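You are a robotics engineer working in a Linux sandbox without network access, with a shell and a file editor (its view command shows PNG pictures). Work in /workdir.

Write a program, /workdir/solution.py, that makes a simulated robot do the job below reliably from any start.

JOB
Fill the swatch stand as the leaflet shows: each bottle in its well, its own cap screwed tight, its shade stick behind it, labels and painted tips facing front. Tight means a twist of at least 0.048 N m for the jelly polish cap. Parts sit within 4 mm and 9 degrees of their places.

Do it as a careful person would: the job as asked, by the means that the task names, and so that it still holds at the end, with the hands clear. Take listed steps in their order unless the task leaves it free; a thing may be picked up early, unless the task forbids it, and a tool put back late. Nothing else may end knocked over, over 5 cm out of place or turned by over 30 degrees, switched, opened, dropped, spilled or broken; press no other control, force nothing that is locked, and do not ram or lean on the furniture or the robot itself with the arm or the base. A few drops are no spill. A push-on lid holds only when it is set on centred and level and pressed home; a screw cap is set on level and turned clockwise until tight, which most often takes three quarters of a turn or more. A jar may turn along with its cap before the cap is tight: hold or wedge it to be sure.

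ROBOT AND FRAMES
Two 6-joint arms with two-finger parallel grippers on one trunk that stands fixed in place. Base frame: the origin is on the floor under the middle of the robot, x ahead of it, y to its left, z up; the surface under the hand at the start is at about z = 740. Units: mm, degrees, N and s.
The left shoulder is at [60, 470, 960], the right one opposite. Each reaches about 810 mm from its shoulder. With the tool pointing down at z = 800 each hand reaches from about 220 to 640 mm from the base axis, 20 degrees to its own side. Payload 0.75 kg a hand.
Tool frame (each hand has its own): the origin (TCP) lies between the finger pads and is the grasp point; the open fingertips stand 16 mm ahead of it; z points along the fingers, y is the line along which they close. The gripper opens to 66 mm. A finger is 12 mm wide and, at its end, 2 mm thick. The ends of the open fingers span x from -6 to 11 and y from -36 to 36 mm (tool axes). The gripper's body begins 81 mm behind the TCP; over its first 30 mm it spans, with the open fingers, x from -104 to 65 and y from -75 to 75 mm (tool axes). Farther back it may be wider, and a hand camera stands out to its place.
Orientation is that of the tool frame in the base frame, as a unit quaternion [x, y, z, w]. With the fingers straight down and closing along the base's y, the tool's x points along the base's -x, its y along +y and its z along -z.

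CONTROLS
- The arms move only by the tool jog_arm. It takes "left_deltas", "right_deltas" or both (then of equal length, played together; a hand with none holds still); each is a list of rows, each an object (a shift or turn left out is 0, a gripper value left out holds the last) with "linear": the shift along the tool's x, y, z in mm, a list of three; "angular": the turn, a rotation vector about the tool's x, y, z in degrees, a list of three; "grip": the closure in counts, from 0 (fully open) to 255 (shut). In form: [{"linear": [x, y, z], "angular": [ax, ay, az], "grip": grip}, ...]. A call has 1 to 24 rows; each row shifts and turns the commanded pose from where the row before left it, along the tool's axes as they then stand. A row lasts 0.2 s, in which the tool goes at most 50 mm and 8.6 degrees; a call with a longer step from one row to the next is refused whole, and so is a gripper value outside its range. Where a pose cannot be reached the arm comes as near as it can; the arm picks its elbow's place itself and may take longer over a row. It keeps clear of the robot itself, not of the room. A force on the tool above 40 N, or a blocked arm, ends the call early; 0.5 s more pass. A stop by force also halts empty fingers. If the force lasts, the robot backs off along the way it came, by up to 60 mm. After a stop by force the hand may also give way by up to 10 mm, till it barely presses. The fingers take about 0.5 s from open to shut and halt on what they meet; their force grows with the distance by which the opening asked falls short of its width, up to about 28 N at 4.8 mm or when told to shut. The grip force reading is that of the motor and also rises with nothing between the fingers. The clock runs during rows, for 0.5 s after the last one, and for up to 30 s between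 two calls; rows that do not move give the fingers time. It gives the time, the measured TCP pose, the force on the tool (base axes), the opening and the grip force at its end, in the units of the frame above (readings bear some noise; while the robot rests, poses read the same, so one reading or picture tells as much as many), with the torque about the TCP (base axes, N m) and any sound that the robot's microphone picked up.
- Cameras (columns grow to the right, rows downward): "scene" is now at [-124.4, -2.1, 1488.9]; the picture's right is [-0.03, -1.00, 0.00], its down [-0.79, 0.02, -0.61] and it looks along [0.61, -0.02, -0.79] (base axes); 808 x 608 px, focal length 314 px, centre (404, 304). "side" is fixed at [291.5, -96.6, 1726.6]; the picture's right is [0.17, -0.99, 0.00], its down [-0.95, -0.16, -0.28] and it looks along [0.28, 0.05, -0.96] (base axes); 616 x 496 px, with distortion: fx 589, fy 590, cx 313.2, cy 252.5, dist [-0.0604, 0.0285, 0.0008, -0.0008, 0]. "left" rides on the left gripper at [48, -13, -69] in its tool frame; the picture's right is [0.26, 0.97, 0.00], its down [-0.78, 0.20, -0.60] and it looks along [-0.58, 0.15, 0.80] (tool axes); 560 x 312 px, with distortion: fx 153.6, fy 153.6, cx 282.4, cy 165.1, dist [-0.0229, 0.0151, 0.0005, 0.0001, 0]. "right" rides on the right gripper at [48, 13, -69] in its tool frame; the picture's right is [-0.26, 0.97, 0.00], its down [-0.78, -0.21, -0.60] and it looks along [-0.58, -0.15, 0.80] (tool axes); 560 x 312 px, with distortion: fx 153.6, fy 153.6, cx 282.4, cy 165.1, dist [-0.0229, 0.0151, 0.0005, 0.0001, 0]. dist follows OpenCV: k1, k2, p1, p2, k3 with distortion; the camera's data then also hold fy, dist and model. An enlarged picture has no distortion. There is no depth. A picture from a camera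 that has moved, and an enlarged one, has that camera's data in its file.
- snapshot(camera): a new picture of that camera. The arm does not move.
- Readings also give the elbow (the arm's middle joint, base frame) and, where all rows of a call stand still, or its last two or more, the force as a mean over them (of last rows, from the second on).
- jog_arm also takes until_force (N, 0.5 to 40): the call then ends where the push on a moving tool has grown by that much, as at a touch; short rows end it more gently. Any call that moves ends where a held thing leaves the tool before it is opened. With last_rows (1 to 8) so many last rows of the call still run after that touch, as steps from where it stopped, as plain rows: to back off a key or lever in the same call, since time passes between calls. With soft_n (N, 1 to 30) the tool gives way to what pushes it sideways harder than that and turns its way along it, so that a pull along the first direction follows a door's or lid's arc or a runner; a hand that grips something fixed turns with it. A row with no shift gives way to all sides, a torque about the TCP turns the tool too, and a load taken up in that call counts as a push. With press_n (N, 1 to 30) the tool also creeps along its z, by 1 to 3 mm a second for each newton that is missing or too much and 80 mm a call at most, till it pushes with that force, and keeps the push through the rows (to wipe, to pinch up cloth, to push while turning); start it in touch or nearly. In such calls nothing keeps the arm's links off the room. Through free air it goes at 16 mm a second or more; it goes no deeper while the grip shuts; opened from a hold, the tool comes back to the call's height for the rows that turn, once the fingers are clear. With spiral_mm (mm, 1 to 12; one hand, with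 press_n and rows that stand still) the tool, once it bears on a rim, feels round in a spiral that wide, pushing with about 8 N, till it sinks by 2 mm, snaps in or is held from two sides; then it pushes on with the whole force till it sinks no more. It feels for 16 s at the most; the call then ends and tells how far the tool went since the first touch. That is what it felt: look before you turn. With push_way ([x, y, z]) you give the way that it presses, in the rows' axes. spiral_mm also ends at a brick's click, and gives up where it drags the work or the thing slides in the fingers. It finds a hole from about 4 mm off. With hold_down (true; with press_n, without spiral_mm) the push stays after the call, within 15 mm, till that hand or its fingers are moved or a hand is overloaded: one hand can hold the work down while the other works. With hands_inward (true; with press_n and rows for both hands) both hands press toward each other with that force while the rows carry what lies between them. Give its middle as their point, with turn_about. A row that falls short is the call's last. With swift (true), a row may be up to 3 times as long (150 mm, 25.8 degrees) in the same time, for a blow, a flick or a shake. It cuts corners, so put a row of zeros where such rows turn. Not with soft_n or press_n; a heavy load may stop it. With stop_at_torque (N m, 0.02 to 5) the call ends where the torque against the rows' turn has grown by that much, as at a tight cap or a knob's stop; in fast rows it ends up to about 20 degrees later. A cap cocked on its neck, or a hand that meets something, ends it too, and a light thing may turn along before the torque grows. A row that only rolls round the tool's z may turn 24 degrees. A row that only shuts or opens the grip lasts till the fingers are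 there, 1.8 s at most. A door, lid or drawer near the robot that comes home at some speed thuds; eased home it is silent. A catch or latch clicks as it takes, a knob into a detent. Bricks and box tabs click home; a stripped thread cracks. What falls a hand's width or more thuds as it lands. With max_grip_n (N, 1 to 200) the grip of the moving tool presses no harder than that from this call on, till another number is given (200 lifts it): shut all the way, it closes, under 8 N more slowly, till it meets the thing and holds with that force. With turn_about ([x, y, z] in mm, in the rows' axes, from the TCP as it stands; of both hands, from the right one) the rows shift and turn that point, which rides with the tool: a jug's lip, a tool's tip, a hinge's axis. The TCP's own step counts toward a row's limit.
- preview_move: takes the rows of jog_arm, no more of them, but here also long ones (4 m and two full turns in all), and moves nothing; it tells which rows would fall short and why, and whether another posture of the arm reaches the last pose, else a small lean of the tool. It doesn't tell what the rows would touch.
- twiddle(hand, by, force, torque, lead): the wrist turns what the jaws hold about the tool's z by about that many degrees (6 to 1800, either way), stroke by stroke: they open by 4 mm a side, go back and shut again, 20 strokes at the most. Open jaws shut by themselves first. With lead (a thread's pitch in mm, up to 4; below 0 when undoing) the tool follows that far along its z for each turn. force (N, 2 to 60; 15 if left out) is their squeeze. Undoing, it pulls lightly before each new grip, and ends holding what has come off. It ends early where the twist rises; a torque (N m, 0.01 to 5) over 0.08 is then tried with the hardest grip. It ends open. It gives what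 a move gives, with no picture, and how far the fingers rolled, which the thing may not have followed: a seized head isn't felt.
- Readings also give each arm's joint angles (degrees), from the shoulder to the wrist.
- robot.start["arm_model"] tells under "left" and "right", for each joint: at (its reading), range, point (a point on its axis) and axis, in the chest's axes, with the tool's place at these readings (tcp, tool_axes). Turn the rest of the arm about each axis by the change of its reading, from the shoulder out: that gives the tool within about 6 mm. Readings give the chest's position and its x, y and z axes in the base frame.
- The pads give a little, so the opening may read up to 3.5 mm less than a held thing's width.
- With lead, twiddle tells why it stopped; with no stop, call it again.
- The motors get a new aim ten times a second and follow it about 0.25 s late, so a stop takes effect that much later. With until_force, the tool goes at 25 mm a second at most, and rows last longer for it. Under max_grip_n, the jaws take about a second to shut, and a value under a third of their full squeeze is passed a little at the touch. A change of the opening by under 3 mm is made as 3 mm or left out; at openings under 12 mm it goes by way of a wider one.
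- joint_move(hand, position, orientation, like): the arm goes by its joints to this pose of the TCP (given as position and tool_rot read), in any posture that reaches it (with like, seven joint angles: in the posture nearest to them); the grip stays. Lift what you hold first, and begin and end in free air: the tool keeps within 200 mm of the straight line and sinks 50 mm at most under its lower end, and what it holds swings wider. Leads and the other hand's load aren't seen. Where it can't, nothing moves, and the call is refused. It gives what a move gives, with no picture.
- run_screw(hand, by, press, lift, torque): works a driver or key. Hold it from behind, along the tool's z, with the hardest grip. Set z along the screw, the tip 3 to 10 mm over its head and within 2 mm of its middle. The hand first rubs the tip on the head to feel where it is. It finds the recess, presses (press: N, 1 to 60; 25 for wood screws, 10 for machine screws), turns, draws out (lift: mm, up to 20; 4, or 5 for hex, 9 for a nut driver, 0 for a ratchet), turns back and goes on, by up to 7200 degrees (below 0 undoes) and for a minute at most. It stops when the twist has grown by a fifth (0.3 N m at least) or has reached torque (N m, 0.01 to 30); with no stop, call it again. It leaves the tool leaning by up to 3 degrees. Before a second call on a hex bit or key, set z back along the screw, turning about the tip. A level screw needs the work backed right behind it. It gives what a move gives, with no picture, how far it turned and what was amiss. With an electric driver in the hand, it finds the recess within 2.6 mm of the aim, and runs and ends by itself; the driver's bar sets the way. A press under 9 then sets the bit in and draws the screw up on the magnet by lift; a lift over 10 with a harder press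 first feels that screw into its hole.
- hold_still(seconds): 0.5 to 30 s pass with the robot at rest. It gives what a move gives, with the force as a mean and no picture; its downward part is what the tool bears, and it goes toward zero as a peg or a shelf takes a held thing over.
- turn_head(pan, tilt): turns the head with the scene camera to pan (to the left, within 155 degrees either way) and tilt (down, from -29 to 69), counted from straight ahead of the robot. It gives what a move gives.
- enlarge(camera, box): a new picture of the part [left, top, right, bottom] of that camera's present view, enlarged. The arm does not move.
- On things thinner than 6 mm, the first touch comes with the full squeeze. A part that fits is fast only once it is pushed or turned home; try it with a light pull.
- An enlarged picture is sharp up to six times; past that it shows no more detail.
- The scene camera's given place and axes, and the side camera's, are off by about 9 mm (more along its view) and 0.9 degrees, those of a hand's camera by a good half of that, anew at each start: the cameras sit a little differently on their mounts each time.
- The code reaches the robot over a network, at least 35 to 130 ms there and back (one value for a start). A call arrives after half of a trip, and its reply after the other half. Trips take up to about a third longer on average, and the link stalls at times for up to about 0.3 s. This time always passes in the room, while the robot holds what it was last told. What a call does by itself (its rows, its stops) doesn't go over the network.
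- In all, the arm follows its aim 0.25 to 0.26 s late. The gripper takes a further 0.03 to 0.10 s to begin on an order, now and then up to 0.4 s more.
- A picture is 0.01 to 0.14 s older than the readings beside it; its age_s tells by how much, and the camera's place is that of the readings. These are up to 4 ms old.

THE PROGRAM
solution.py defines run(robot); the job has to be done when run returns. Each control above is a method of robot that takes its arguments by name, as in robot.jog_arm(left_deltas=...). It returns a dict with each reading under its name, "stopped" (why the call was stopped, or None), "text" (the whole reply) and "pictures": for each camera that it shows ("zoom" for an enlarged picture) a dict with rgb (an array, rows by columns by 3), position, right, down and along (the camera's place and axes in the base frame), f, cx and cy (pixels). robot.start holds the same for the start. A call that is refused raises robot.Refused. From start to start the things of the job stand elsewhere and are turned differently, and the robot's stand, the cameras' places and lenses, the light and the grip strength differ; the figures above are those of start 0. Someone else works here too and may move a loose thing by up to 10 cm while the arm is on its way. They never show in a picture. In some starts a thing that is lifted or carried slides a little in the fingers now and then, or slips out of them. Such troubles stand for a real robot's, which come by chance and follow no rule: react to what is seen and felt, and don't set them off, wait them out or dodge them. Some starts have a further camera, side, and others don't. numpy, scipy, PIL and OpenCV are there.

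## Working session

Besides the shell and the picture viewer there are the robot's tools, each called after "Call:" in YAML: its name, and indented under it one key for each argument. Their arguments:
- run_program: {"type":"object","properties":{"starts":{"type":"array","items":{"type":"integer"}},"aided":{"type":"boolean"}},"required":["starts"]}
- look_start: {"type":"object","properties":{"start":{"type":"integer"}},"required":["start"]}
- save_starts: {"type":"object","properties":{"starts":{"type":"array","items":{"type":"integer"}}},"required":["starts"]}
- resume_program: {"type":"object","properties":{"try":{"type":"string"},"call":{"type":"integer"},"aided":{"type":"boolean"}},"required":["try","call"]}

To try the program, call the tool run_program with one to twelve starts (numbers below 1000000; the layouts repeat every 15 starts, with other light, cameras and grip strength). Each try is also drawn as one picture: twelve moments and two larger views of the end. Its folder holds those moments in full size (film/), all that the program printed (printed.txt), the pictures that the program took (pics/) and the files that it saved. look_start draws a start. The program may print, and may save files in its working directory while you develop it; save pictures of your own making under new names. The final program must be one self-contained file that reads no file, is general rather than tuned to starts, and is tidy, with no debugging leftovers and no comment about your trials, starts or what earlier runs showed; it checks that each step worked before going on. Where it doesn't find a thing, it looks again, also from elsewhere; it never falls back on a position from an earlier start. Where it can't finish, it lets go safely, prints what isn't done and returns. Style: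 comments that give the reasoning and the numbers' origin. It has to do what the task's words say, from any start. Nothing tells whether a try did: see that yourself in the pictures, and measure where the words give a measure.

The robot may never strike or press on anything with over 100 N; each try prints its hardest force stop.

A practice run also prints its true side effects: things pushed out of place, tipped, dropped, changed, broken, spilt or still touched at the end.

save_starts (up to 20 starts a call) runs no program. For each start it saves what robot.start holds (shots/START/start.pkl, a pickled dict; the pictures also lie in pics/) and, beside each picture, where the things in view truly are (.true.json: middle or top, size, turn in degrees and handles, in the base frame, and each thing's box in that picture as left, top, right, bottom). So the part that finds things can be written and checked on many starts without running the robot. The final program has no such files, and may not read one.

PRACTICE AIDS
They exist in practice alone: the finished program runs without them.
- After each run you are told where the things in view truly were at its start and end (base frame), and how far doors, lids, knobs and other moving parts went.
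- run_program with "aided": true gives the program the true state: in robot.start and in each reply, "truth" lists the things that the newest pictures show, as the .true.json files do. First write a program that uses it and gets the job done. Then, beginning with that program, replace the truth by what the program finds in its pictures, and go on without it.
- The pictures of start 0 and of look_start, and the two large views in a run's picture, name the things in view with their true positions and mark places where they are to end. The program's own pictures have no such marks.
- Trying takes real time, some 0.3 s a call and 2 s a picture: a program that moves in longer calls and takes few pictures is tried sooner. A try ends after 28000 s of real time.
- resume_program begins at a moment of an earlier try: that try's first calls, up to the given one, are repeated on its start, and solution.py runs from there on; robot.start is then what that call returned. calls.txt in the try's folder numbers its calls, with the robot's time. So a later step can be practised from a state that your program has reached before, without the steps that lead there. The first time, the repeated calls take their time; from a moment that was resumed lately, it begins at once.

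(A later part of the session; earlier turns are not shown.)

```bash
cd /workdir; sed -n 1,420p solution.py
```

```text
"""Fill a swatch stand: six bottles into their wells, their caps screwed on tight, and their shade
sticks into the slots behind them.

The arms read their own pose only to some mm and degrees, while the holes leave less than a mm of
play. So the cameras do the measuring: the outlines of a model of the kit and of the fingers are
fitted to each picture, and one Kalman filter shares out what they show among the things' places
and the errors of arms and cameras.

Each part is taken, looked at in the hand, lined up over its hole and lowered into it. A part that
one arm can't bring home is put down on the way for a new grip. Each step is checked; after a
mishap the robot looks round and plans anew from how things then are.
"""
import math
from collections import namedtuple
from functools import cached_property
from itertools import product

import cv2
import numpy as np
from scipy.ndimage import gaussian_filter1d
from scipy.spatial import ConvexHull
from scipy.spatial.distance import cdist
from scipy.spatial.transform import Rotation

# --------------------------------------------------------------------------------------
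# Poses: 4 x 4 matrices, in mm and degrees
# --------------------------------------------------------------------------------------
X, Y, Z = np.eye(3)
HERE = np.eye(4)
RAD = math.pi / 180


def turn(vector):
    """The rotation matrix of a rotation vector."""
    return cv2.Rodrigues(np.asarray(vector, float) * RAD)[0]


def turn_of(matrix):
    """The rotation vector of a rotation matrix (or of a pose)."""
    return Rotation.from_matrix(matrix[:3, :3]).as_rotvec() / RAD


def pose(rotation=np.eye(3), position=(0, 0, 0)):
    result = np.eye(4)
    result[:3, :3], result[:3, 3] = rotation, position
    return result


def shift(vector):
    return pose(position=vector)


def above(frame, height):
    return shift(height * Z) @ frame


def inverse(frame):
    return pose(frame[:3, :3].T, -frame[:3, :3].T @ frame[:3, 3])


def apply(frame, points):
    return np.asarray(points) @ frame[:3, :3].T + frame[:3, 3]


def unit(vectors):
    return vectors / (np.linalg.norm(vectors, axis=-1, keepdims=True) + 1e-12)


def motion(twist, pivot):
    """The motion that turns about pivot by twist[:3] and then shifts by twist[3:]."""
    rotation = turn(twist[:3])
    return pose(rotation, pivot + twist[3:] - rotation @ pivot)


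def twist_between(start, end, point=(0, 0, 0)):
    """Turn from one pose to another, and the shift of a point that rides with them."""
    return np.r_[turn_of(end @ inverse(start)), apply(end, point) - apply(start, point)]


def between(start, end, share):
    return motion(share * twist_between(start, end), start[:3, 3]) @ start


def repivot(old, new):
    """The matrix that turns a small twist about one pivot into the same twist about another."""
    result = np.eye(6)
    result[3:, :3] = np.cross(np.eye(3), new - old).T * RAD
    return result


def spread(turns, shifts, axes=np.eye(3)):
    """The covariance of a twist, from standard deviations about and along the given axes."""
    both = np.kron(np.eye(2), axes)
    return both @ np.diag(np.r_[turns * np.ones(3), shifts * np.ones(3)] ** 2) @ both.T


def yaw_of(frame):
    return math.atan2(frame[1, 0], frame[0, 0]) / RAD


def hand_pose(position, yaw=0, tilt=0):
    """Fingers down, swung forward by tilt, then turned about the vertical by yaw."""
    return pose(turn(yaw * Z) @ turn((180 - tilt) * Y), position)


# --------------------------------------------------------------------------------------
# Shapes: everything is made of convex solids
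# --------------------------------------------------------------------------------------
class Solid:
    """A convex solid, with its planes and with marks along its edges.

    step is the way in which the colour changes from the solid to what lies beside it in a
    picture (zero where that isn't known).
    """

    def __init__(self, corners, step=(0, 0, 0), spacing=1.5):
        self.corners = np.array(corners, float)
        self.step = unit(np.array(step, float))
        hull = ConvexHull(self.corners)
        self.planes = np.unique(hull.equations.round(4), axis=0)
        self.middle = (self.corners.min(0) + self.corners.max(0)) / 2
        self.radius = np.linalg.norm(self.corners - self.middle, axis=1).max()
        marks, left_over = [], spacing / 2
        for face, others in enumerate(hull.neighbors):
            for k, other in enumerate(others):
                normals = hull.equations[[face, other], :3]
                if other > face and normals[0] @ normals[1] < 0.9999:
                    a, b = self.corners[np.delete(hull.simplices[face], k)]
                    length = np.linalg.norm(b - a)
                    marks += [[a + (b - a) * s / length, (b - a) / length, *normals]
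                              for s in np.arange(left_over, length, spacing)]
                    left_over = (left_over - length) % spacing
        self.marks = np.array(marks)    # point, direction and the two faces' normals
        self.points = np.vstack([self.corners, self.marks[::math.ceil(4 / spacing), 0]])

    def outline(self, eye):
        """The marks that lie on the outline as seen from eye: point, direction, outward."""
        facing = ((self.marks[:, :1] - eye) * self.marks[:, 2:]).sum(2)
        marks = self.marks[facing[:, 0] * facing[:, 1] < 0]
        return np.stack([marks[:, 0], marks[:, 1], unit(marks[:, 2] + marks[:, 3]),
                         np.tile(self.step, (len(marks), 1))], 1)

    def distance(self, points):
        """How far the points lie outside (never more than the true distance)."""
        return (points @ self.planes[:, :3].T + self.planes[:, 3]).max(-1)

    def hides(self, eye, points, reach=1.0):
        """Whether the sight lines to the points, lengthened by reach, cut the solid."""
        near = self.planes[:, :3] @ eye + self.planes[:, 3] + 0.1
        rate = (points - eye) @ self.planes[:, :3].T
        rate[abs(rate) < 1e-9] = 1e-9
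        crossing = -near / rate
        return (np.where(rate < 0, crossing, 0).max(1).clip(0)
                < np.where(rate > 0, crossing, reach).min(1).clip(None, reach))


def box(xs, ys, zs, **more):
    return Solid([(x, y, z) for x in xs for y in ys for z in zs], **more)


def ring(radius, z, sides=24):
    angles = np.arange(sides) * 2 * math.pi / sides
    return np.c_[radius * np.cos(angles), radius * np.sin(angles), np.full(sides, z)]


def rounded(half_x, half_y, radius, z):
    """The corners of a level rectangle with rounded corners."""
    angles = np.linspace(0, math.pi / 2, 4)
    return np.array([(sx * (half_x - radius + radius * math.cos(a)),
                      sy * (half_y - radius + radius * math.sin(a)), z)
                     for sx in (1, -1) for sy in (1, -1) for a in angles])


def grid(xs, ys, zs):
    return np.array(list(product(xs, ys, zs)), float)


def gap(movers, fixed, least=25):
    """The least distance between two lists of (solid, pose); below zero where they overlap."""
    middles = np.array([apply(frame, solid.middle) for solid, frame in fixed])
    radii = np.array([solid.radius for solid, _ in fixed])
    for solid, frame in movers:
        apart = np.linalg.norm(middles - apply(frame, solid.middle), axis=1) - radii - solid.radius
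        for k in np.flatnonzero(apart < least):
            other, relative = fixed[k][0], inverse(fixed[k][1]) @ frame
            distance = other.distance(apply(relative, solid.points)).min()
            if distance < least + 20:       # else no edge of the other can come nearer
                least = min(least, distance, solid.distance(apply(inverse(relative), other.points)).min())
    return least


# --------------------------------------------------------------------------------------
# Bodies: everything whose pose is learnt from pictures
# --------------------------------------------------------------------------------------
class Belief:
    """The poses of all bodies and the covariance of all their errors, as one Kalman filter.

    A picture only shows how a body lies to a camera. Whether it was the body, the hand or the
    arm's joints that were off is decided by how sure each of them was.
    """
    pose = HERE     # it bears the bodies that stand on their own

    def __init__(self):
        self.belief, self.bodies, self.doubt = self, [], np.zeros((0, 0))

    def rates(self, pivot):
        return np.zeros((6, len(self.doubt)))

    def refresh(self):
        for body in self.bodies:
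            body.refresh()

    def correct(self, change):
        for body in self.bodies:
            body.correct(change[body.span])
        self.refresh()

    def save(self):
        return self.doubt.copy(), [(body.bearer, body.place) for body in self.bodies]

    def restore(self, saved):
        self.doubt = saved[0].copy()
        for body, state in zip(self.bodies, saved[1]):
            body.bearer, body.place = state
        self.refresh()


class Body:
    """It rides at a place on its bearer, and has six of the belief's unknowns: a twist in its own
    frame. Without a bearer its pose is not known."""
    solids, middle = [], np.zeros(3)

    def __init__(self, bearer, place=HERE):
        self.belief, self.bearer, self.place = bearer.belief, bearer, place
        self.span = slice(len(self.belief.doubt), len(self.belief.doubt) + 6)
        self.belief.doubt = np.pad(self.belief.doubt, (0, 6))
        self.belief.bodies.append(self)
        self.refresh()

    @property
    def shapes(self):
        return [(solid, self.pose) for solid in self.solids] if self.bearer else []

    def refresh(self):
        self.pose = self.bearer.pose @ self.place if self.bearer else None

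    def correct(self, change):
        self.place = self.place @ pose(turn(change[:3]), change[3:])

    def own_rates(self, pivot):
        return repivot(self.pose[:3, 3], pivot) @ np.kron(np.eye(2), self.pose[:3, :3])

    def rates(self, pivot):
        """Its twist about pivot for a unit change of each of the belief's unknowns."""
        rates = self.bearer.rates(pivot)
        rates[:, self.span] = self.own_rates(pivot)
        return rates

    def loosen(self, doubt, pivot=None):
        """Add to the doubt of its place the covariance of a twist about pivot, or about its middle."""
        back = np.linalg.inv(self.own_rates(apply(self.pose, self.middle) if pivot is None else pivot))
        self.belief.doubt[self.span, self.span] += back @ doubt @ back.T

    def scale_doubt(self, factor):
        self.belief.doubt[self.span] *= factor
        self.belief.doubt[:, self.span] *= factor

    def move_to(self, bearer, frame=HERE):
        """Give it a new bearer and pose, as yet without doubt."""
        self.bearer, self.place = bearer, inverse(bearer.pose) @ frame if bearer else HERE
        self.scale_doubt(0)
        self.belief.refresh()


# --------------------------------------------------------------------------------------
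# The kit, measured in enlarged pictures. All work is done in the frame in which the kit is
# first seen: its origin is the middle of the row of wells on the stand's top, x points to the
# back, y to the left.
# --------------------------------------------------------------------------------------
# The shades from left to right, as the leaflet and the stand's print have them.
NAMES = ('01 Snow', '02 Coral', '03 Ice', '04 Blush', '05 Dusk', '06 Reef')
COLOURS = np.array([(235, 232, 228), (225, 100, 45), (115, 170, 220),
                    (220, 115, 160), (115, 60, 175), (25, 140, 120)], float)
# The colours less their grey. Beside a coloured part its hue fades; beside a white one any
# edge counts.
HUES = unit(COLOURS - COLOURS.mean(1, keepdims=True)) * (np.arange(6) > 0)[:, None]
LIGHTER, DARKER = np.ones(3), -np.ones(3)
NAVY = np.array([50, 60, 80])       # the stand
TABLE_Z, MAT_Z, MAT_FRONT = -32.0, -24.0, -95.0
WELLS = [np.array([0, 46 * (2.5 - i), 0]) for i in range(6)]
SLOTS = [well + 44.7 * X for well in WELLS]
BAR = -26.2 * X     # before each well is a bar of its shade, with its name in white behind it
LEAFLET = box((145, 3000), (-2000, 2000), (TABLE_Z, 330), spacing=2000)     # it stands somewhere in here
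PLATFORM = box((-300, 230), (-700, 700), (600, 850), spacing=500)       # the robot's, in the base frame


def patch(middle, half_x, half_y, step=(0, 0, 0), spacing=9):
    """A flat rectangle on the stand's top."""
    return box(middle[0] + np.array([-half_x, half_x]), middle[1] + np.array([-half_y, half_y]),
               (0, 0.02), step=step, spacing=spacing)


def sliding(angle, distance):
    """The doubt of a thing that may have slid on a level top."""
    return spread((0, 0, angle), (distance, distance, 0))


class Block(Body):
    """A box that bears things, with patches on its top."""

    def __init__(self, bearer, solid, patches=()):
        super().__init__(bearer)
        self.solids, self.patches = [solid], list(patches)
        self.middle, self.top = solid.middle, solid.corners[:, 2].max()

    def marks(self, view, screens):
        return visible_marks(view, self.solids + self.patches, self.pose, screens)

    def is_under(self, point):
        return self.solids[0].distance(np.r_[apply(inverse(self.pose), point)[:2], self.middle[2]]) < 0


class Kit:
    """The stand lies loose on a mat, to which the caps' rack and the sticks' holders are fixed."""

    def __init__(self, belief):
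        self.table = Block(belief, box((-400, 400), (-900, 900), (TABLE_Z - 50, TABLE_Z), spacing=500))
        self.mat = Block(belief, box((MAT_FRONT, 124.7), (-309.7, 309.7), (TABLE_Z, MAT_Z), step=LIGHTER, spacing=6))
        self.bars = [patch(well + BAR, 1.75, 18.95, NAVY - colour, 3) for well, colour in zip(WELLS, COLOURS)]
        holes = ([patch(well, 8.7, 11.75, LIGHTER, 3) for well in WELLS]
                 + [patch(slot, 1.65, 5.75, LIGHTER, 2) for slot in SLOTS])
        self.stand = Block(self.mat, box((-30.4, 60.85), (-141.8, 141.8), (MAT_Z, 0), spacing=4), self.bars + holes)
        self.rack = Block(self.mat, box((-78, 7.9), (-298.2, -172.4), (MAT_Z, 5.7), step=DARKER, spacing=3))
        self.holders = [Block(self.mat, box((74.8, 96.6), (side * 178.4, side * 298), (MAT_Z, -5.2),
                                            step=DARKER, spacing=3)) for side in (1, -1)]
        self.landmarks = [self.mat, self.stand, self.rack] + self.holders
        self.blocks = [self.table] + self.landmarks

    def block_under(self, point):
        return max((block for block in self.blocks if block.is_under(point)),
                   key=lambda block: block.top, default=self.table)


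# --------------------------------------------------------------------------------------
# The hand, in the tool's frame
# --------------------------------------------------------------------------------------
def finger(side, sections, **more):
    """A finger of the shut hand, from cross-sections (z, x from, x to, y from, y to)."""
    return Solid([(x, side * y, z) for z, x0, x1, y0, y1 in sections
                  for x in (x0, x1) for y in (y0, y1)], **more)


# The fingers are wedges that lean inward, so they pinch with their ends.
WEDGE = ((16, -0.3, 9.7, -0.1, 1.55), (-20, -14.1, 15.9, 3.5, 17.6))
PINCH = np.array([4.7, 0, 16])      # the middle between their ends
FINGER_ENDS = {side: finger(side, WEDGE, step=LIGHTER, spacing=1) for side in (1, -1)}
FINGER_ROOTS = {side: finger(side, (WEDGE[1], (-45, -25, 30, 6.5, 26), (-81, -30, 32, 10, 26)), spacing=6)
                for side in (1, -1)}
PALM = [box((-30, 30), (-75, 75), (-160, -81), spacing=12),      # rail and motor
        box((34, 65), (-27, 27), (-100, -62), spacing=6),        # camera
        box((-104, -30), (-30, 30), (-150, -81), spacing=12)]    # bracket


def finger_shapes(frame, opening, *sets):
    return [(fingers[side], frame @ shift(side * opening / 2 * Y)) for fingers in sets for side in (1, -1)]


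def hand_shapes(frame, opening):
    return finger_shapes(frame, opening, FINGER_ENDS, FINGER_ROOTS) + [(solid, frame) for solid in PALM]


def grasp_of(height, yaw, tilt, depth=2):
    """The tool's pose in a part's frame with the fingers' ends depth mm past the part's axis."""
    return hand_pose(height * Z, yaw, tilt) @ shift(depth * Z - PINCH)


# --------------------------------------------------------------------------------------
# The parts. A part's z runs up its axis and its front faces -x.
# --------------------------------------------------------------------------------------
Grasp = namedtuple('Grasp', 'tool width cost final')    # final: the part can be set into its goal so


class Part(Body):
    """What each kind of part tells of itself:

    solids    its shape; the last two have its colour
    middle    its centre of mass; painted is the middle of its colour
    printed   points on its number, and the way in which that faces
    stickers  where it may be white, whichever way it is turned
    rests     the turns in which it can lie or stand on a level top, the usual one first
    seats     (block, place) of the holes in which it may stand, its goal first; play is the
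              doubt of its pose in one
    grasps    with a positive tilt the camera is on the side of its foot
    leeways   (turn within the play of its goal, cost) with which it may be set in
    entries   (a point of it, the height of the mouth that this has to enter at its goal, whether
              it can be rocked on the rim there without swinging aside in the fingers)
    tolerance how well it is lined up over such a mouth in x and y: half of what the mouth allows
    stages    (place on the mat, cost) where it can be put down for a new grip
    topples   places on the mat from which, let go, it falls onto its better side
    lift      how far it has to rise to be well clear of a seat
    """
    spins = [HERE]      # turns that leave it as it is
    stickers, leeways = [], [(HERE, 0)]

    def __init__(self, kit, shade):
        super().__init__(kit.table)
        self.move_to(None)
        self.kit, self.shade, self.name = kit, shade, f'{type(self).__name__.lower()} {NAMES[shade]}'
        self.last_grasp, self.failed_grasps, self.final_grip = None, [], False
        self.turned = 0     # how far it has been screwed since it was last taken

    @property
    def seat_poses(self):
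        return [block.pose @ place for block, place in self.seats]

    @property
    def goal(self):
        return self.seat_poses[0]

    @property
```

```bash
cd /workdir; sed -n 420,900p solution.py
```

```text
    @property
    def at_rest(self):
        return isinstance(self.bearer, Block)

    def marks(self, view, screens):
        return visible_marks(view, self.solids, self.pose, screens, True)

    def topples(self, middle):
        return []

    def lying_stages(self, middle, rests):
        """On its side on the bare table, where it may roll or is hard to take again; so these are dear."""
        return [(self.resting(turn(yaw * Z) @ rest, self.middle, np.array([-170, middle + y]), TABLE_Z), 4)
                for rest in rests for y in (-150, 0, 150) for yaw in range(0, 360, 30)]

    def resting(self, rotation, point, over, level):
        """Its pose when it rests on a level top with a point of it over a place."""
        lowest = min((solid.corners @ rotation[2]).min() for solid in self.solids)
        return pose(rotation, np.r_[over[:2] - (rotation @ point)[:2], level - lowest])

    def fits_seat(self, frame, seat):
        """Whether a pose is one in a seat. There it can't be more than a little out of true."""
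        miss = inverse(seat) @ frame
        askew = min(np.linalg.norm(turn_of(miss @ spin)) for spin in self.spins)
        return askew < 15 and np.linalg.norm(miss[:3, 3] * (1, 1, 0.6)) < 4

    def is_at(self, seat):
        return self.at_rest and self.fits_seat(self.pose, seat)

    def lay(self, frame, slack=1.0):
        """Take it to be at rest at about this pose: in a seat, or else on whatever is under it."""
        for (block, _), seat in zip(self.seats, self.seat_poses):
            if self.fits_seat(frame, seat):
                self.move_to(block, seat)
                return self.loosen(self.play, seat[:3, 3])
        over, rotation = apply(frame, self.middle), frame[:3, :3]
        up = max(((rest @ spin[:3, :3])[2] for rest in self.rests for spin in self.spins), key=rotation[2].dot)
        level = Rotation.align_vectors([Z], [rotation @ up])[0].as_matrix() @ rotation
        block = self.kit.block_under(over)
        self.move_to(block, self.resting(level, self.middle, over, block.top))
        self.loosen(spread((0.5, 0.5, 7), (3, 3, 0.4)) * slack ** 2)


class Bottle(Part):
    """Body and neck; the origin is under its foot."""
    middle, painted, lift = 16 * Z, 18 * Z, 28
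    printed = grid([-8], np.arange(-5, 5.1, 0.5), np.arange(16, 26.1, 0.5)), -X
    stickers = [box((side * 7.8, side * 8), (-7.5, 7.5), (9, 26), spacing=9) for side in (1, -1)]
    rests = [np.eye(3), turn(90 * Y), turn(-90 * Y), turn(90 * X), turn(-90 * X)]
    play = spread((1, 1, 4), (0.7, 0.7, 0.3))
    grasps = [Grasp(grasp_of(21, yaw, tilt), 16 if yaw % 180 else 22, yaw % 180 / 60 + abs(tilt - 36) / 60,
                    yaw == 0 and 20 <= tilt <= 60)
              for yaw in (0, 90, 180, 270)
              for tilt in (-90, -70, -55, -25, 0, 12, 20, 28, 36, 44, 52, 60, 75, 90, 110)]
    entries, tolerance = [(0 * Z, 0, True)], np.array([0.9, 0.9])

    def __init__(self, kit, shade):
        super().__init__(kit, shade)
        levels = ((2.2, 0), (0.7, 0.9), (0, 2.6), (0, 28.3), (0.8, 30.1), (2.6, 30.9))
        body = [rounded(8 - inset, 11.1 - inset, 3.9 - 0.7 * inset, z) for inset, z in levels]
        self.solids = [Solid(np.vstack(corners), -HUES[shade])
                       for corners in (body, [ring(5.15, 30.5), ring(5.15, 39.8)])]
        self.seats = [(kit.stand, shift(WELLS[shade] - 13 * Z))]

    def stages(self, middle):
        upright = [(pose(turn(yaw * Z), (x, middle + y, z)), cost)
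                   for x, z, cost in ((-66, MAT_Z, 0), (-130, TABLE_Z, 0.6), (-180, TABLE_Z, 1))
                   for y in (-120, -60, -30, 0, 30, 60, 120) for yaw in range(0, 360, 15)]
        return upright + self.lying_stages(middle, self.rests[1:])


class Cap(Part):
    """Body and brush; the origin is the middle of its rim."""
    middle, painted, lift = 15 * Z, 15 * Z, 36
    printed = grid(np.arange(-4, 4.1, 0.5), np.arange(-4, 4.1, 0.5), [34.3]), Z
    stickers = [Solid(np.vstack([ring(6.6, 34.2), ring(6.6, 34.3)]), spacing=9)]
    rests = [turn(90 * Y), turn(180 * Y)]
    spins = [pose(turn(angle * Z)) for angle in range(0, 360, 15)]
    play = spread((1.5, 1.5, 0.1), (1.2, 1.2, 1.5))
    grasps = [Grasp(grasp_of(21, 0, tilt), 16.4, abs(tilt - 32) / 60, 12 <= tilt <= 65)
              for tilt in (-90, -70, -55, 0, 12, 20, 28, 36, 44, 52, 58, 65, 75, 90, 110, 130)]
    entries, tolerance = [(-24 * Z, 27, False), (0 * Z, 27, True)], np.array([0.7, 0.7])

    def __init__(self, kit, shade, bottle):
        super().__init__(kit, shade)
        self.solids = [Solid(np.vstack(corners), -HUES[shade]) for corners in (
            [ring(8.2, 0), ring(8.2, 33.7), ring(7.6, 34.3)], [ring(1.5, 0.4, 8), ring(1.5, -24, 8)])]
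        # Set on, its rim is at 22; tight, at 18.
        self.seats = [(kit.stand, shift(WELLS[shade] + 20 * Z))] + [
            (kit.rack, shift(hole)) for hole in grid((-60.5, -10.5), (-190, -235, -280), [kit.rack.top])]
        self.bottle = bottle

    @property
    def goal(self):
        """It follows the bottle's neck, since the bottle has play in its well."""
        seat = self.seat_poses[0]
        if self.bottle.is_at(self.bottle.goal):
            seat[:2, 3] = apply(self.bottle.pose, 40 * Z)[:2]
        return seat

    def stages(self, middle):
        return self.lying_stages(middle, self.rests[:1])


class Stick(Part):
    """A clear blade and the two halves of an arched, painted tip; the origin is under its foot."""
    middle, painted, lift = 47 * Z, 88 * Z, 28
    printed = grid([-0.7], np.arange(-4, 4.1, 0.4), np.arange(51, 63.1, 0.4)), -X
    rests = [turn(90 * Y), turn(-90 * Y)]
    play = spread((1.2, 1.5, 3), (0.6, 0.5, 0.4))
    # Held any higher, its foot is out of the camera's view.
    grasps = [Grasp(grasp_of(69, 0, tilt, 5), 10.3, abs(tilt - 40) / 40, tilt <= 68)
              for tilt in (28, 36, 44, 50, 56, 62, 68, 75)]
    # Lying flat, it is pinched with the fingers on the ground, 1.4 mm under its axis. Upright
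    # fingers get more of it than those that touch with a corner.
    grasps += [Grasp(grasp_of(69, yaw, tilt, (1.4 - 5 * math.cos(tilt * RAD)) / math.sin(tilt * RAD)),
                     10.3, 8 + (90 - tilt) / 4, False) for yaw in (0, 180) for tilt in (60, 75, 90)]
    # The middle slots lie at the end of the arms' reach. Each degree by which it is turned and
    # leant toward a shoulder brings the wrist 3.6 mm nearer to that.
    leeways = [(pose(turn((angle, 0, angle))), (angle / 2.5) ** 2) for angle in (0, 2, -2, 3, -3, 4, -4)]
    entries, tolerance = [(0 * Z, 0, False)], np.array([0.45, 0.9])

    def __init__(self, kit, shade):
        super().__init__(kit, shade)
        # Only the foot and the tip show where it is lengthwise, so they get the most marks.
        blade = [Solid([(x, side * y, z) for x in (-0.7, 0.7) for side in (1, -1) for y, z in edge], spacing=spacing)
                 for edge, spacing in ((((3.7, 0), (5.15, 1.6), (5.15, 5)), 0.6),
                                       (((5.15, 2), (5.15, 73.5), (2.5, 78)), 2))]
        arch = ((-1.5, -0.3, 75.9), (-1.2, 2, 76.2), (-0.1, 4.2, 77.4), (0.9, 5.45, 79.3))
        halves = [[(x + d, side * y, z) for x, y, low in arch for d in (0, 0.5) for z in (low, 100)]
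                  for side in (1, -1)]
        self.solids = blade + [Solid(half, -HUES[shade], 0.8) for half in halves]
        # In the holders the sticks lean forward by their play.
        self.seats = [(kit.stand, shift(SLOTS[shade] - 18 * Z))] + [
            (holder, pose(turn(-2.3 * Y), (84.3, side * y, -21.6)))
            for holder, side in zip(kit.holders, (1, -1)) for y in (195, 238, 281)]

    def stages(self, middle):
        """It is laid face up on the mat with its upper part over the front edge, where the
        fingers can reach round it. Its centre of mass stays 11 mm inside of that edge."""
        jutting = [(pose(turn(yaw * Z) @ self.rests[0], (MAT_FRONT, middle + y, MAT_Z + 0.7)) @ shift(-58 * Z), 0)
                   for y in range(-60, 61, 15) for yaw in (145, 155, 165, 195, 205, 215)]
        return jutting + self.lying_stages(middle, self.rests[1:])

    def topples(self, middle):
        """Face down, it can't be taken so as to go in. It is then stood on the table, leaning back."""
        return [pose(turn(yaw * Z) @ turn(20 * Y), (x, middle + y, TABLE_Z + 0.5))
                for x in (-120, -170) for y in (-150, -50, 50, 150) for yaw in range(90, 271, 30)]


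# --------------------------------------------------------------------------------------
# Seeing: the outlines of the solids are laid onto the edges in a picture
# --------------------------------------------------------------------------------------
def camera_pose(picture):
    u, _, v = np.linalg.svd(np.array([picture['right'], picture['down'], picture['along']]).T)
    return pose(u @ v, picture['position'])


class Camera(Body):
    """grey is the colour of the bare table in it, by which its cast and brightness are evened out."""
    TABLE_GREY = 150

    def __init__(self, robot, name, bearer, place):
        super().__init__(bearer, place)
        self.robot, self.name, self.grey = robot, name, self.TABLE_GREY

    def look(self, focal=0, points=None):
        """A view of that focal length round points, or a wider one if it takes that to show them."""
        whole = self.robot.start['pictures'][self.name]
        size = np.array(whole['rgb'].shape[1::-1])
        local = Z[None] if points is None else apply(inverse(self.pose), points)
        pixels = (whole['f'] * local[:, :2] / local[:, 2:].clip(1) + (whole['cx'], whole['cy'])).clip(0, size)
        span = size / np.clip(min(focal / whole['f'], *(size / (np.ptp(pixels, axis=0) + 1))), 1, 6)
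        corner = np.clip((pixels.min(0) + pixels.max(0) - span) / 2, 0, size - span)
        corners = [int(value) for value in (*corner, *(corner + span))]
        return View(self.robot.enlarge(camera=self.name, box=corners)['pictures']['zoom'], self)


class View:
    """An enlarged picture; these have no distortion. It is good for as long as its camera stays."""

    def __init__(self, picture, camera):
        self.picture, self.camera = picture, camera
        self.image = (picture['rgb'] * (camera.TABLE_GREY / camera.grey)).astype(np.float32)
        self.size = np.array(self.image.shape[1::-1])
        self.focal = picture['f']
        self.centre = np.array([picture['cx'], picture['cy']]) - 0.5    # pixel middles
        self.shares = {}        # for each block in view, the share of its outline that was found

    @property
    def pose(self):
        return self.camera.pose

    @property
    def pixels(self):
        return np.dstack(np.meshgrid(*map(np.arange, self.size)))

    @cached_property
    def colours(self):
        """For each pixel its chroma and its shade: 0 for grey and white, -1 for other colours."""
        smooth = cv2.GaussianBlur(self.image, (0, 0), 0.8)
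        grey = smooth.mean(2)
        chroma = np.linalg.norm(smooth - grey[..., None], axis=2)
        hues = smooth @ HUES.T.astype(np.float32)
        plain = chroma < np.maximum(0.15 * grey, 11)        # what the cast and the grain make
        return chroma, np.select([plain, hues.max(2) > 0.9 * chroma], [0, hues.argmax(2)], -1)

    def cover(self, shapes):
        """Which pixels lie within the outlines of (solid, pose) pairs."""
        mask = np.zeros(self.image.shape[:2], np.uint8)
        for solid, frame in shapes:
            corners = self.project(apply(frame, solid.corners))[0].clip(-9999, 9999)
            cv2.fillConvexPoly(mask, cv2.convexHull(corners.round().astype(np.int32)), 1)
        return mask > 0

    def project(self, points):
        """Pixels and depths of points."""
        local = (points - self.pose[:3, 3]) @ self.pose[:3, :3]
        depth = np.maximum(local[..., 2], 1e-3)
        return self.centre + self.focal * local[..., :2] / depth[..., None], depth

    def shows(self, points, border=4):
        pixels, depth = self.project(points)
        return ((pixels > border) & (pixels < self.size - 1 - border)).all(-1) & (depth > 20)

    def on_level(self, pixels, z):
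        """The points at height z that these pixels show."""
        flat = (pixels - self.centre) / self.focal
        rays = np.concatenate([flat, np.ones_like(flat[..., :1])], -1) @ self.pose[:3, :3].T
        return self.pose[:3, 3] + rays * (z - self.pose[2, 3]) / rays[..., 2:]

    def sample(self, pixels, image=None):
        image = self.image if image is None else image
        grid = pixels.reshape(len(pixels), -1, 2).astype(np.float32)
        values = cv2.remap(image, grid, None, cv2.INTER_LINEAR, borderMode=cv2.BORDER_REPLICATE)
        return values.reshape(pixels.shape[:-1] + image.shape[2:])

    def normals(self, marks):
        """Pixels of outline marks, and the outward unit normals there."""
        pixels = self.project(marks[:, 0])[0]
        along = unit(self.project(marks[:, 0] + 0.05 * marks[:, 1])[0] - pixels)
        outward = self.project(marks[:, 0] + 0.05 * marks[:, 2])[0] - pixels
        normals = along[:, ::-1] * (1, -1)
        return pixels, normals * np.sign((normals * outward).sum(1, keepdims=True))

    def edges(self, marks, radius):
        """For each mark the nearest fitting edge within radius pixels: pixel, normal, weight."""
        pixels, normals = self.normals(marks)
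        across = np.arange(-radius - 3, radius + 3.1, 0.5)
        lines = pixels[:, None] + across[:, None] * normals[:, None]
        aside = 1.5 * normals[:, None, ::-1] * (1, -1)
        profile = sum(self.sample(lines + k * aside) for k in (-1, 0, 1)) / 3
        slope = 2 * gaussian_filter1d(profile, 1.6, axis=1, order=1)
        step = marks[:, 3:]
        strength = np.where(step.any(2), (slope * step).sum(2).clip(0), np.linalg.norm(slope, axis=2))
        peaks = (strength >= np.roll(strength, 1, 1)) & (strength > np.roll(strength, -1, 1))
        merit = (np.sqrt(strength) * np.exp(-0.5 * (across / radius) ** 2)
                 * (peaks & (abs(across) <= radius)))
        best, rows = merit.argmax(1).clip(1, len(across) - 2), np.arange(len(marks))
        before, peak, after = (strength[rows, best + k] for k in (-1, 0, 1))
        vertex = (0.5 * (before - after) / np.minimum(before - 2 * peak + after, -1e-6)).clip(-1, 1)
        # The grain makes slopes of about one grey level a pixel; ten are a clear edge.
        weights = ((peak - 1.5) / 10).clip(0, 1) * (merit.max(1) > 0)
        return pixels + (across[best] + vertex / 2)[:, None] * normals, normals, weights

    def evidence(self, marks, points, blur):
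        """How well the marks lie on edges (0 to 1), for many sets of their points."""
        pixels, steps = self.project(points)[0], marks[:, 3]
        left, top = low = (pixels.min((0, 1)) - 4 * blur).clip(0, self.size - 8).astype(int)
        right, bottom = (pixels.max((0, 1)) + 4 * blur).clip(low + 8, self.size).astype(int)
        smooth = cv2.GaussianBlur(self.image[top:bottom, left:right], (0, 0), blur)
        normals, fit = self.normals(marks)[1], np.zeros(points.shape[:2])
        for step in np.unique(steps, axis=0):
            chosen = (steps == step).all(1)
            channel = smooth @ (step if step.any() else unit(LIGHTER)).astype(np.float32)
            across, down = (cv2.Sobel(channel, -1, *order, scale=blur / 8) for order in ((1, 0), (0, 1)))
            slopes = np.dstack([across, down]) / np.sqrt(across ** 2 + down ** 2 + 9)[..., None]
            slope = np.einsum('smk,mk->sm', self.sample(pixels[:, chosen] - low, slopes), normals[chosen])
            fit[:, chosen] = slope.clip(0) ** 2 if step.any() else 0.6 * slope ** 2
        return fit * ((pixels > 0) & (pixels < self.size)).all(-1)


def moved(frame, marks):
    """Outline marks after a motion."""
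    result = marks.copy()
    result[:, :3] = marks[:, :3] @ frame[:3, :3].T
    result[:, 0] += frame[:3, 3]
    return result


def hidden(eye, points, screens):
    """Which points are hidden from eye by any of the (solid, pose) pairs."""
    result = np.zeros(len(points), bool)
    middles = np.array([apply(frame, solid.middle) - eye for solid, frame in screens]).reshape(-1, 3)
    asides = (middles ** 2).sum(1)[:, None] - (middles @ unit(points - eye).T) ** 2
    for (solid, frame), aside in zip(screens, asides):
        near = aside < solid.radius ** 2
        if near.any():
            back = inverse(frame)
            result[near] |= solid.hides(apply(back, eye), apply(back, points[near]))
    return result


def visible_marks(view, solids, frame, screens, alike=False):
    """The outline marks that a view shows of solids at a pose. Between solids that are alike
    in colour there is no edge."""
    eye = apply(inverse(frame), view.pose[:3, 3])
    marks = [solid.outline(eye) for solid in solids]
    if alike:
        marks = [m[~np.any([other.hides(eye, m[:, 0], 9 if (other.step == solid.step).all() else 1)
                            for other in solids], 0)] for solid, m in zip(solids, marks)]
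    marks = moved(frame, np.concatenate(marks))
    marks = marks[view.shows(marks[:, 0])]
    return marks[~hidden(view.pose[:3, 3], marks[:, 0], screens)]


def pixel_rates(view, points, normals, pivot):
    """How fast points move along the normals in the picture as a twist about pivot grows."""
    pixels, depth = view.project(points)
    outward = ((pixels - view.centre) * normals).sum(1)
    rates = np.c_[view.focal * normals, -outward] / depth[:, None] @ view.pose[:3, :3].T
    return np.c_[np.cross(points - pivot, rates) * RAD, rates]


def sweep(view, marks, middle, reach):
    """The level motion that lays marks best on edges, of all within reach mm and 30 degrees."""
    marks = marks[::1 + len(marks) // 250]
    steps = np.linspace(-reach, reach, 71)
    places, best = grid(steps, steps, [0]), (0, HERE)
    for yaw in range(-30, 31, 2) if len(marks) else ():
        turned = motion(np.r_[yaw * Z, 0 * Z], middle)
        fits = view.evidence(moved(turned, marks), apply(turned, marks[:, 0]) + places[:, None], 2.5).mean(1)
        if fits.max() > best[0]:
            best = fits.max(), shift(places[fits.argmax()]) @ turned
    return best[1]


def rough_twist(view, marks, pivot, doubt):
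    """Find the twist that lays marks on edges by drawing many and breeding from the best."""
    random = np.random.default_rng(0)
    marks = marks[random.permutation(len(marks))[:200]]
    rates = pixel_rates(view, marks[:, 0], view.normals(marks)[1], pivot)
    stiffness, best, scatter = np.linalg.inv(doubt), np.zeros((1, 6)), doubt
    for stage in range(7):
        width = math.sqrt(np.percentile((rates @ scatter * rates).sum(1), 75))      # in pixels
        if width < 1.5:
            break
        count = int(np.clip(150 * width, 400, 800 if stage else 3000))
        twists = best[random.integers(len(best), size=count)]
        twists[len(best):] += random.multivariate_normal(
            np.zeros(6), scatter / (4 if stage else 1), count - len(best), check_valid='ignore')
        turns = Rotation.from_rotvec(-twists[:, :3] * RAD).as_matrix()
        fits = view.evidence(marks, (marks[:, 0] - pivot) @ turns + pivot + twists[:, None, 3:],
                             np.clip(width / 3, 1, 7))
        merit = min(len(marks), 100) * fits.mean(1) - 0.5 * (twists @ stiffness * twists).sum(1)
        best = twists[np.argsort(-merit)[:30]]
        scatter = np.cov(best.T) + doubt / 2000
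    return best[0]


def align(view, marks_at, pivot, doubt):
    """Move a model onto the edges in a view.

    marks_at(twist) gives the model's visible marks after a twist about pivot, whose covariance is
    doubt. Gives the twist, its new covariance and the share of the marks that then lie on edges.
    """
    twist, stiffness = np.zeros(6), np.linalg.inv(doubt)
    for radius in (None, 5, 3, 2):
        marks = marks_at(twist)
        if len(marks) < 8:
            return np.zeros(6), doubt, 0.0
        if not radius:
            twist = rough_twist(view, marks, pivot, doubt)
            continue
        unmoved = apply(inverse(motion(twist, pivot)), marks[:, 0])
        found, normals, clarity = view.edges(marks, radius)
        # Blur and the model's own faults shift all edges of a neighbourhood alike, outward or
        # inward, by about 0.3 pixels or 0.15 mm.
        bias = np.hypot(0.3, 0.15 * view.focal / view.project(marks[:, 0])[1])
        shared = np.outer(bias, bias) * np.exp(-cdist(unmoved, unmoved, 'sqeuclidean') / 400)
        for _ in range(4):
            points = apply(motion(twist, pivot), unmoved)
            rates = pixel_rates(view, points, normals, pivot + twist[3:])
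            misses = ((found - view.project(points)[0]) * normals).sum(1)
            weights = clarity / (1 + (4 * misses / radius) ** 2)        # these shut out false edges
            weighted = np.linalg.solve(shared + np.diag(1 / (weights + 1e-6)), rates).T
            covariance = np.linalg.inv(weighted @ rates + stiffness)
            twist = twist + covariance @ (weighted @ misses - stiffness @ twist)
    return twist, covariance, float(np.mean((clarity > 0.1) & (abs(misses) < 1.2)))


# --------------------------------------------------------------------------------------
# The arm
# --------------------------------------------------------------------------------------
UPPER_ARM, ELBOW_BEND = math.hypot(60, 300), math.atan2(60, 300)
FOREARM, HAND = 300.0, 199.8        # link lengths, as in robot.start['arm_model']
# Joint ranges, a little inside of the told ones. The elbow stays off 11, where the arm is
# stretched, and the wrist's bend off zero, where its two rolls flip. A degree counts the more
# the farther it moves the hand.
LOWEST = np.array([-171, -100, 18, -171, 14, -171])
HIGHEST = np.array([171, 69, 174, 171, 120, 171])
WEIGHTS = np.array([2.5, 2.5, 0.7, 1, 1, 1])


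class Trouble(Exception):
    """A step did not work out."""


def shoulder_of(side):
    return np.array([60, side * 470, 960])


def chain(side, joints):
    """Tool pose in the base frame, and a point and the axis of each joint."""
    steps = ((-side * Z, shoulder_of(side)), (Y, (0, 0, 0)), (Y, (60, 0, 300)),
             (-side * Z, (0, 0, FOREARM)), (Y, (0, 0, 0)), (-side * Z, (0, 0, 0)))
    frame, points, axes = np.eye(4), [], []
    for (axis, offset), angle in zip(steps, joints):
        frame = frame @ pose(turn(axis * angle), offset)
        points.append(frame[:3, 3])
        axes.append(frame[:3, :3] @ axis)
    return frame @ shift(HAND * Z), np.array(points), np.array(axes)


def joints_of(side, tool):
    """The joint angles for tool poses in the base frame; out of reach, the arm is stretched."""
    x, y, z = np.moveaxis(tool[..., :3, 3] - HAND * tool[..., :3, 2] - shoulder_of(side), -1, 0)
    span = np.sqrt(x * x + y * y + z * z).clip(50, UPPER_ARM + FOREARM - 0.01)
    waist = np.arctan2(y, x)
    raised = np.arccos((UPPER_ARM ** 2 + span ** 2 - FOREARM ** 2) / (2 * UPPER_ARM * span))
    upper = np.arctan2(np.hypot(x, y), z) - raised
    fore = upper + np.arccos((span ** 2 - UPPER_ARM ** 2 - FOREARM ** 2) / (2 * UPPER_ARM * FOREARM))
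    # The tool's x and z axes as seen from the forearm give the wrist's three angles.
    ahead, aside, up = np.moveaxis(tool[..., :3, :3], (-2, -1), (0, 1))
    ahead, aside = np.cos(waist) * ahead + np.sin(waist) * aside, np.cos(waist) * aside - np.sin(waist) * ahead
    across, along = np.cos(fore) * ahead - np.sin(fore) * up, np.sin(fore) * ahead + np.cos(fore) * up
    return np.stack([-side * waist, upper - ELBOW_BEND, fore - upper + ELBOW_BEND,
                     -side * np.arctan2(aside[2], across[2]), np.arccos(along[2].clip(-1, 1)),
                     -side * np.arctan2(along[1], -along[0])], -1) / RAD


def eased(count):
    """Shares of a way that start and stop gently."""
    shares = np.arange(1, count + 1) / count
    return shares ** 2 * (3 - 2 * shares)


def glide(start, end, count):
    return [start + share * (end - start) for share in eased(count)]


class Hand(Body):
    """Its place on the wrist is what the joints' biases leave unexplained. That changes with the
    posture, so it fades as the arm moves on."""
    DOUBT = spread(0.25, 0.9)
    middle, opening = PINCH, 66

    def marks(self, view, screens):
        marks = np.concatenate([visible_marks(view, [solid], frame, [])
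                                for solid, frame in finger_shapes(self.pose, self.opening, FINGER_ENDS)])
        return marks[apply(inverse(self.pose), marks[:, 0])[:, 2] > -19]

    def fade(self, kept):
        self.place = between(HERE, self.place, kept)
        self.scale_doubt(kept)
        self.loosen((1 - kept ** 2) * self.DOUBT)
        self.belief.refresh()


class Arm(Body):
    """One arm. As a body it is the wrist, and its place is the bias of each joint's reading.

    A joint comes to rest off its command: by a sag, and by its friction against the way in which
    it last went (both measured in free air). The commands are sent ahead by these.
    """
    SAG = np.array([0, 1.03, 0.26, 0, 0.16, 0])
    FRICTION = np.array([0.14, 0.93, 0.34, 0.16, 0.26, 0.18])
    WEIGHT = np.array([0, 0.52, 0, 0, 0, 0])                    # more of both, times the shoulder's sine
    SMALLEST = np.array([0.03, 0.03, 0.06, 0.2, 0.1, 0.3])      # steps of about 0.3 mm at the fingers
    SMOOTH = np.array([0.45, 1.2, 1.5, 1.5, 1.5, 0.1])          # over shorter ways they move in jerks
```

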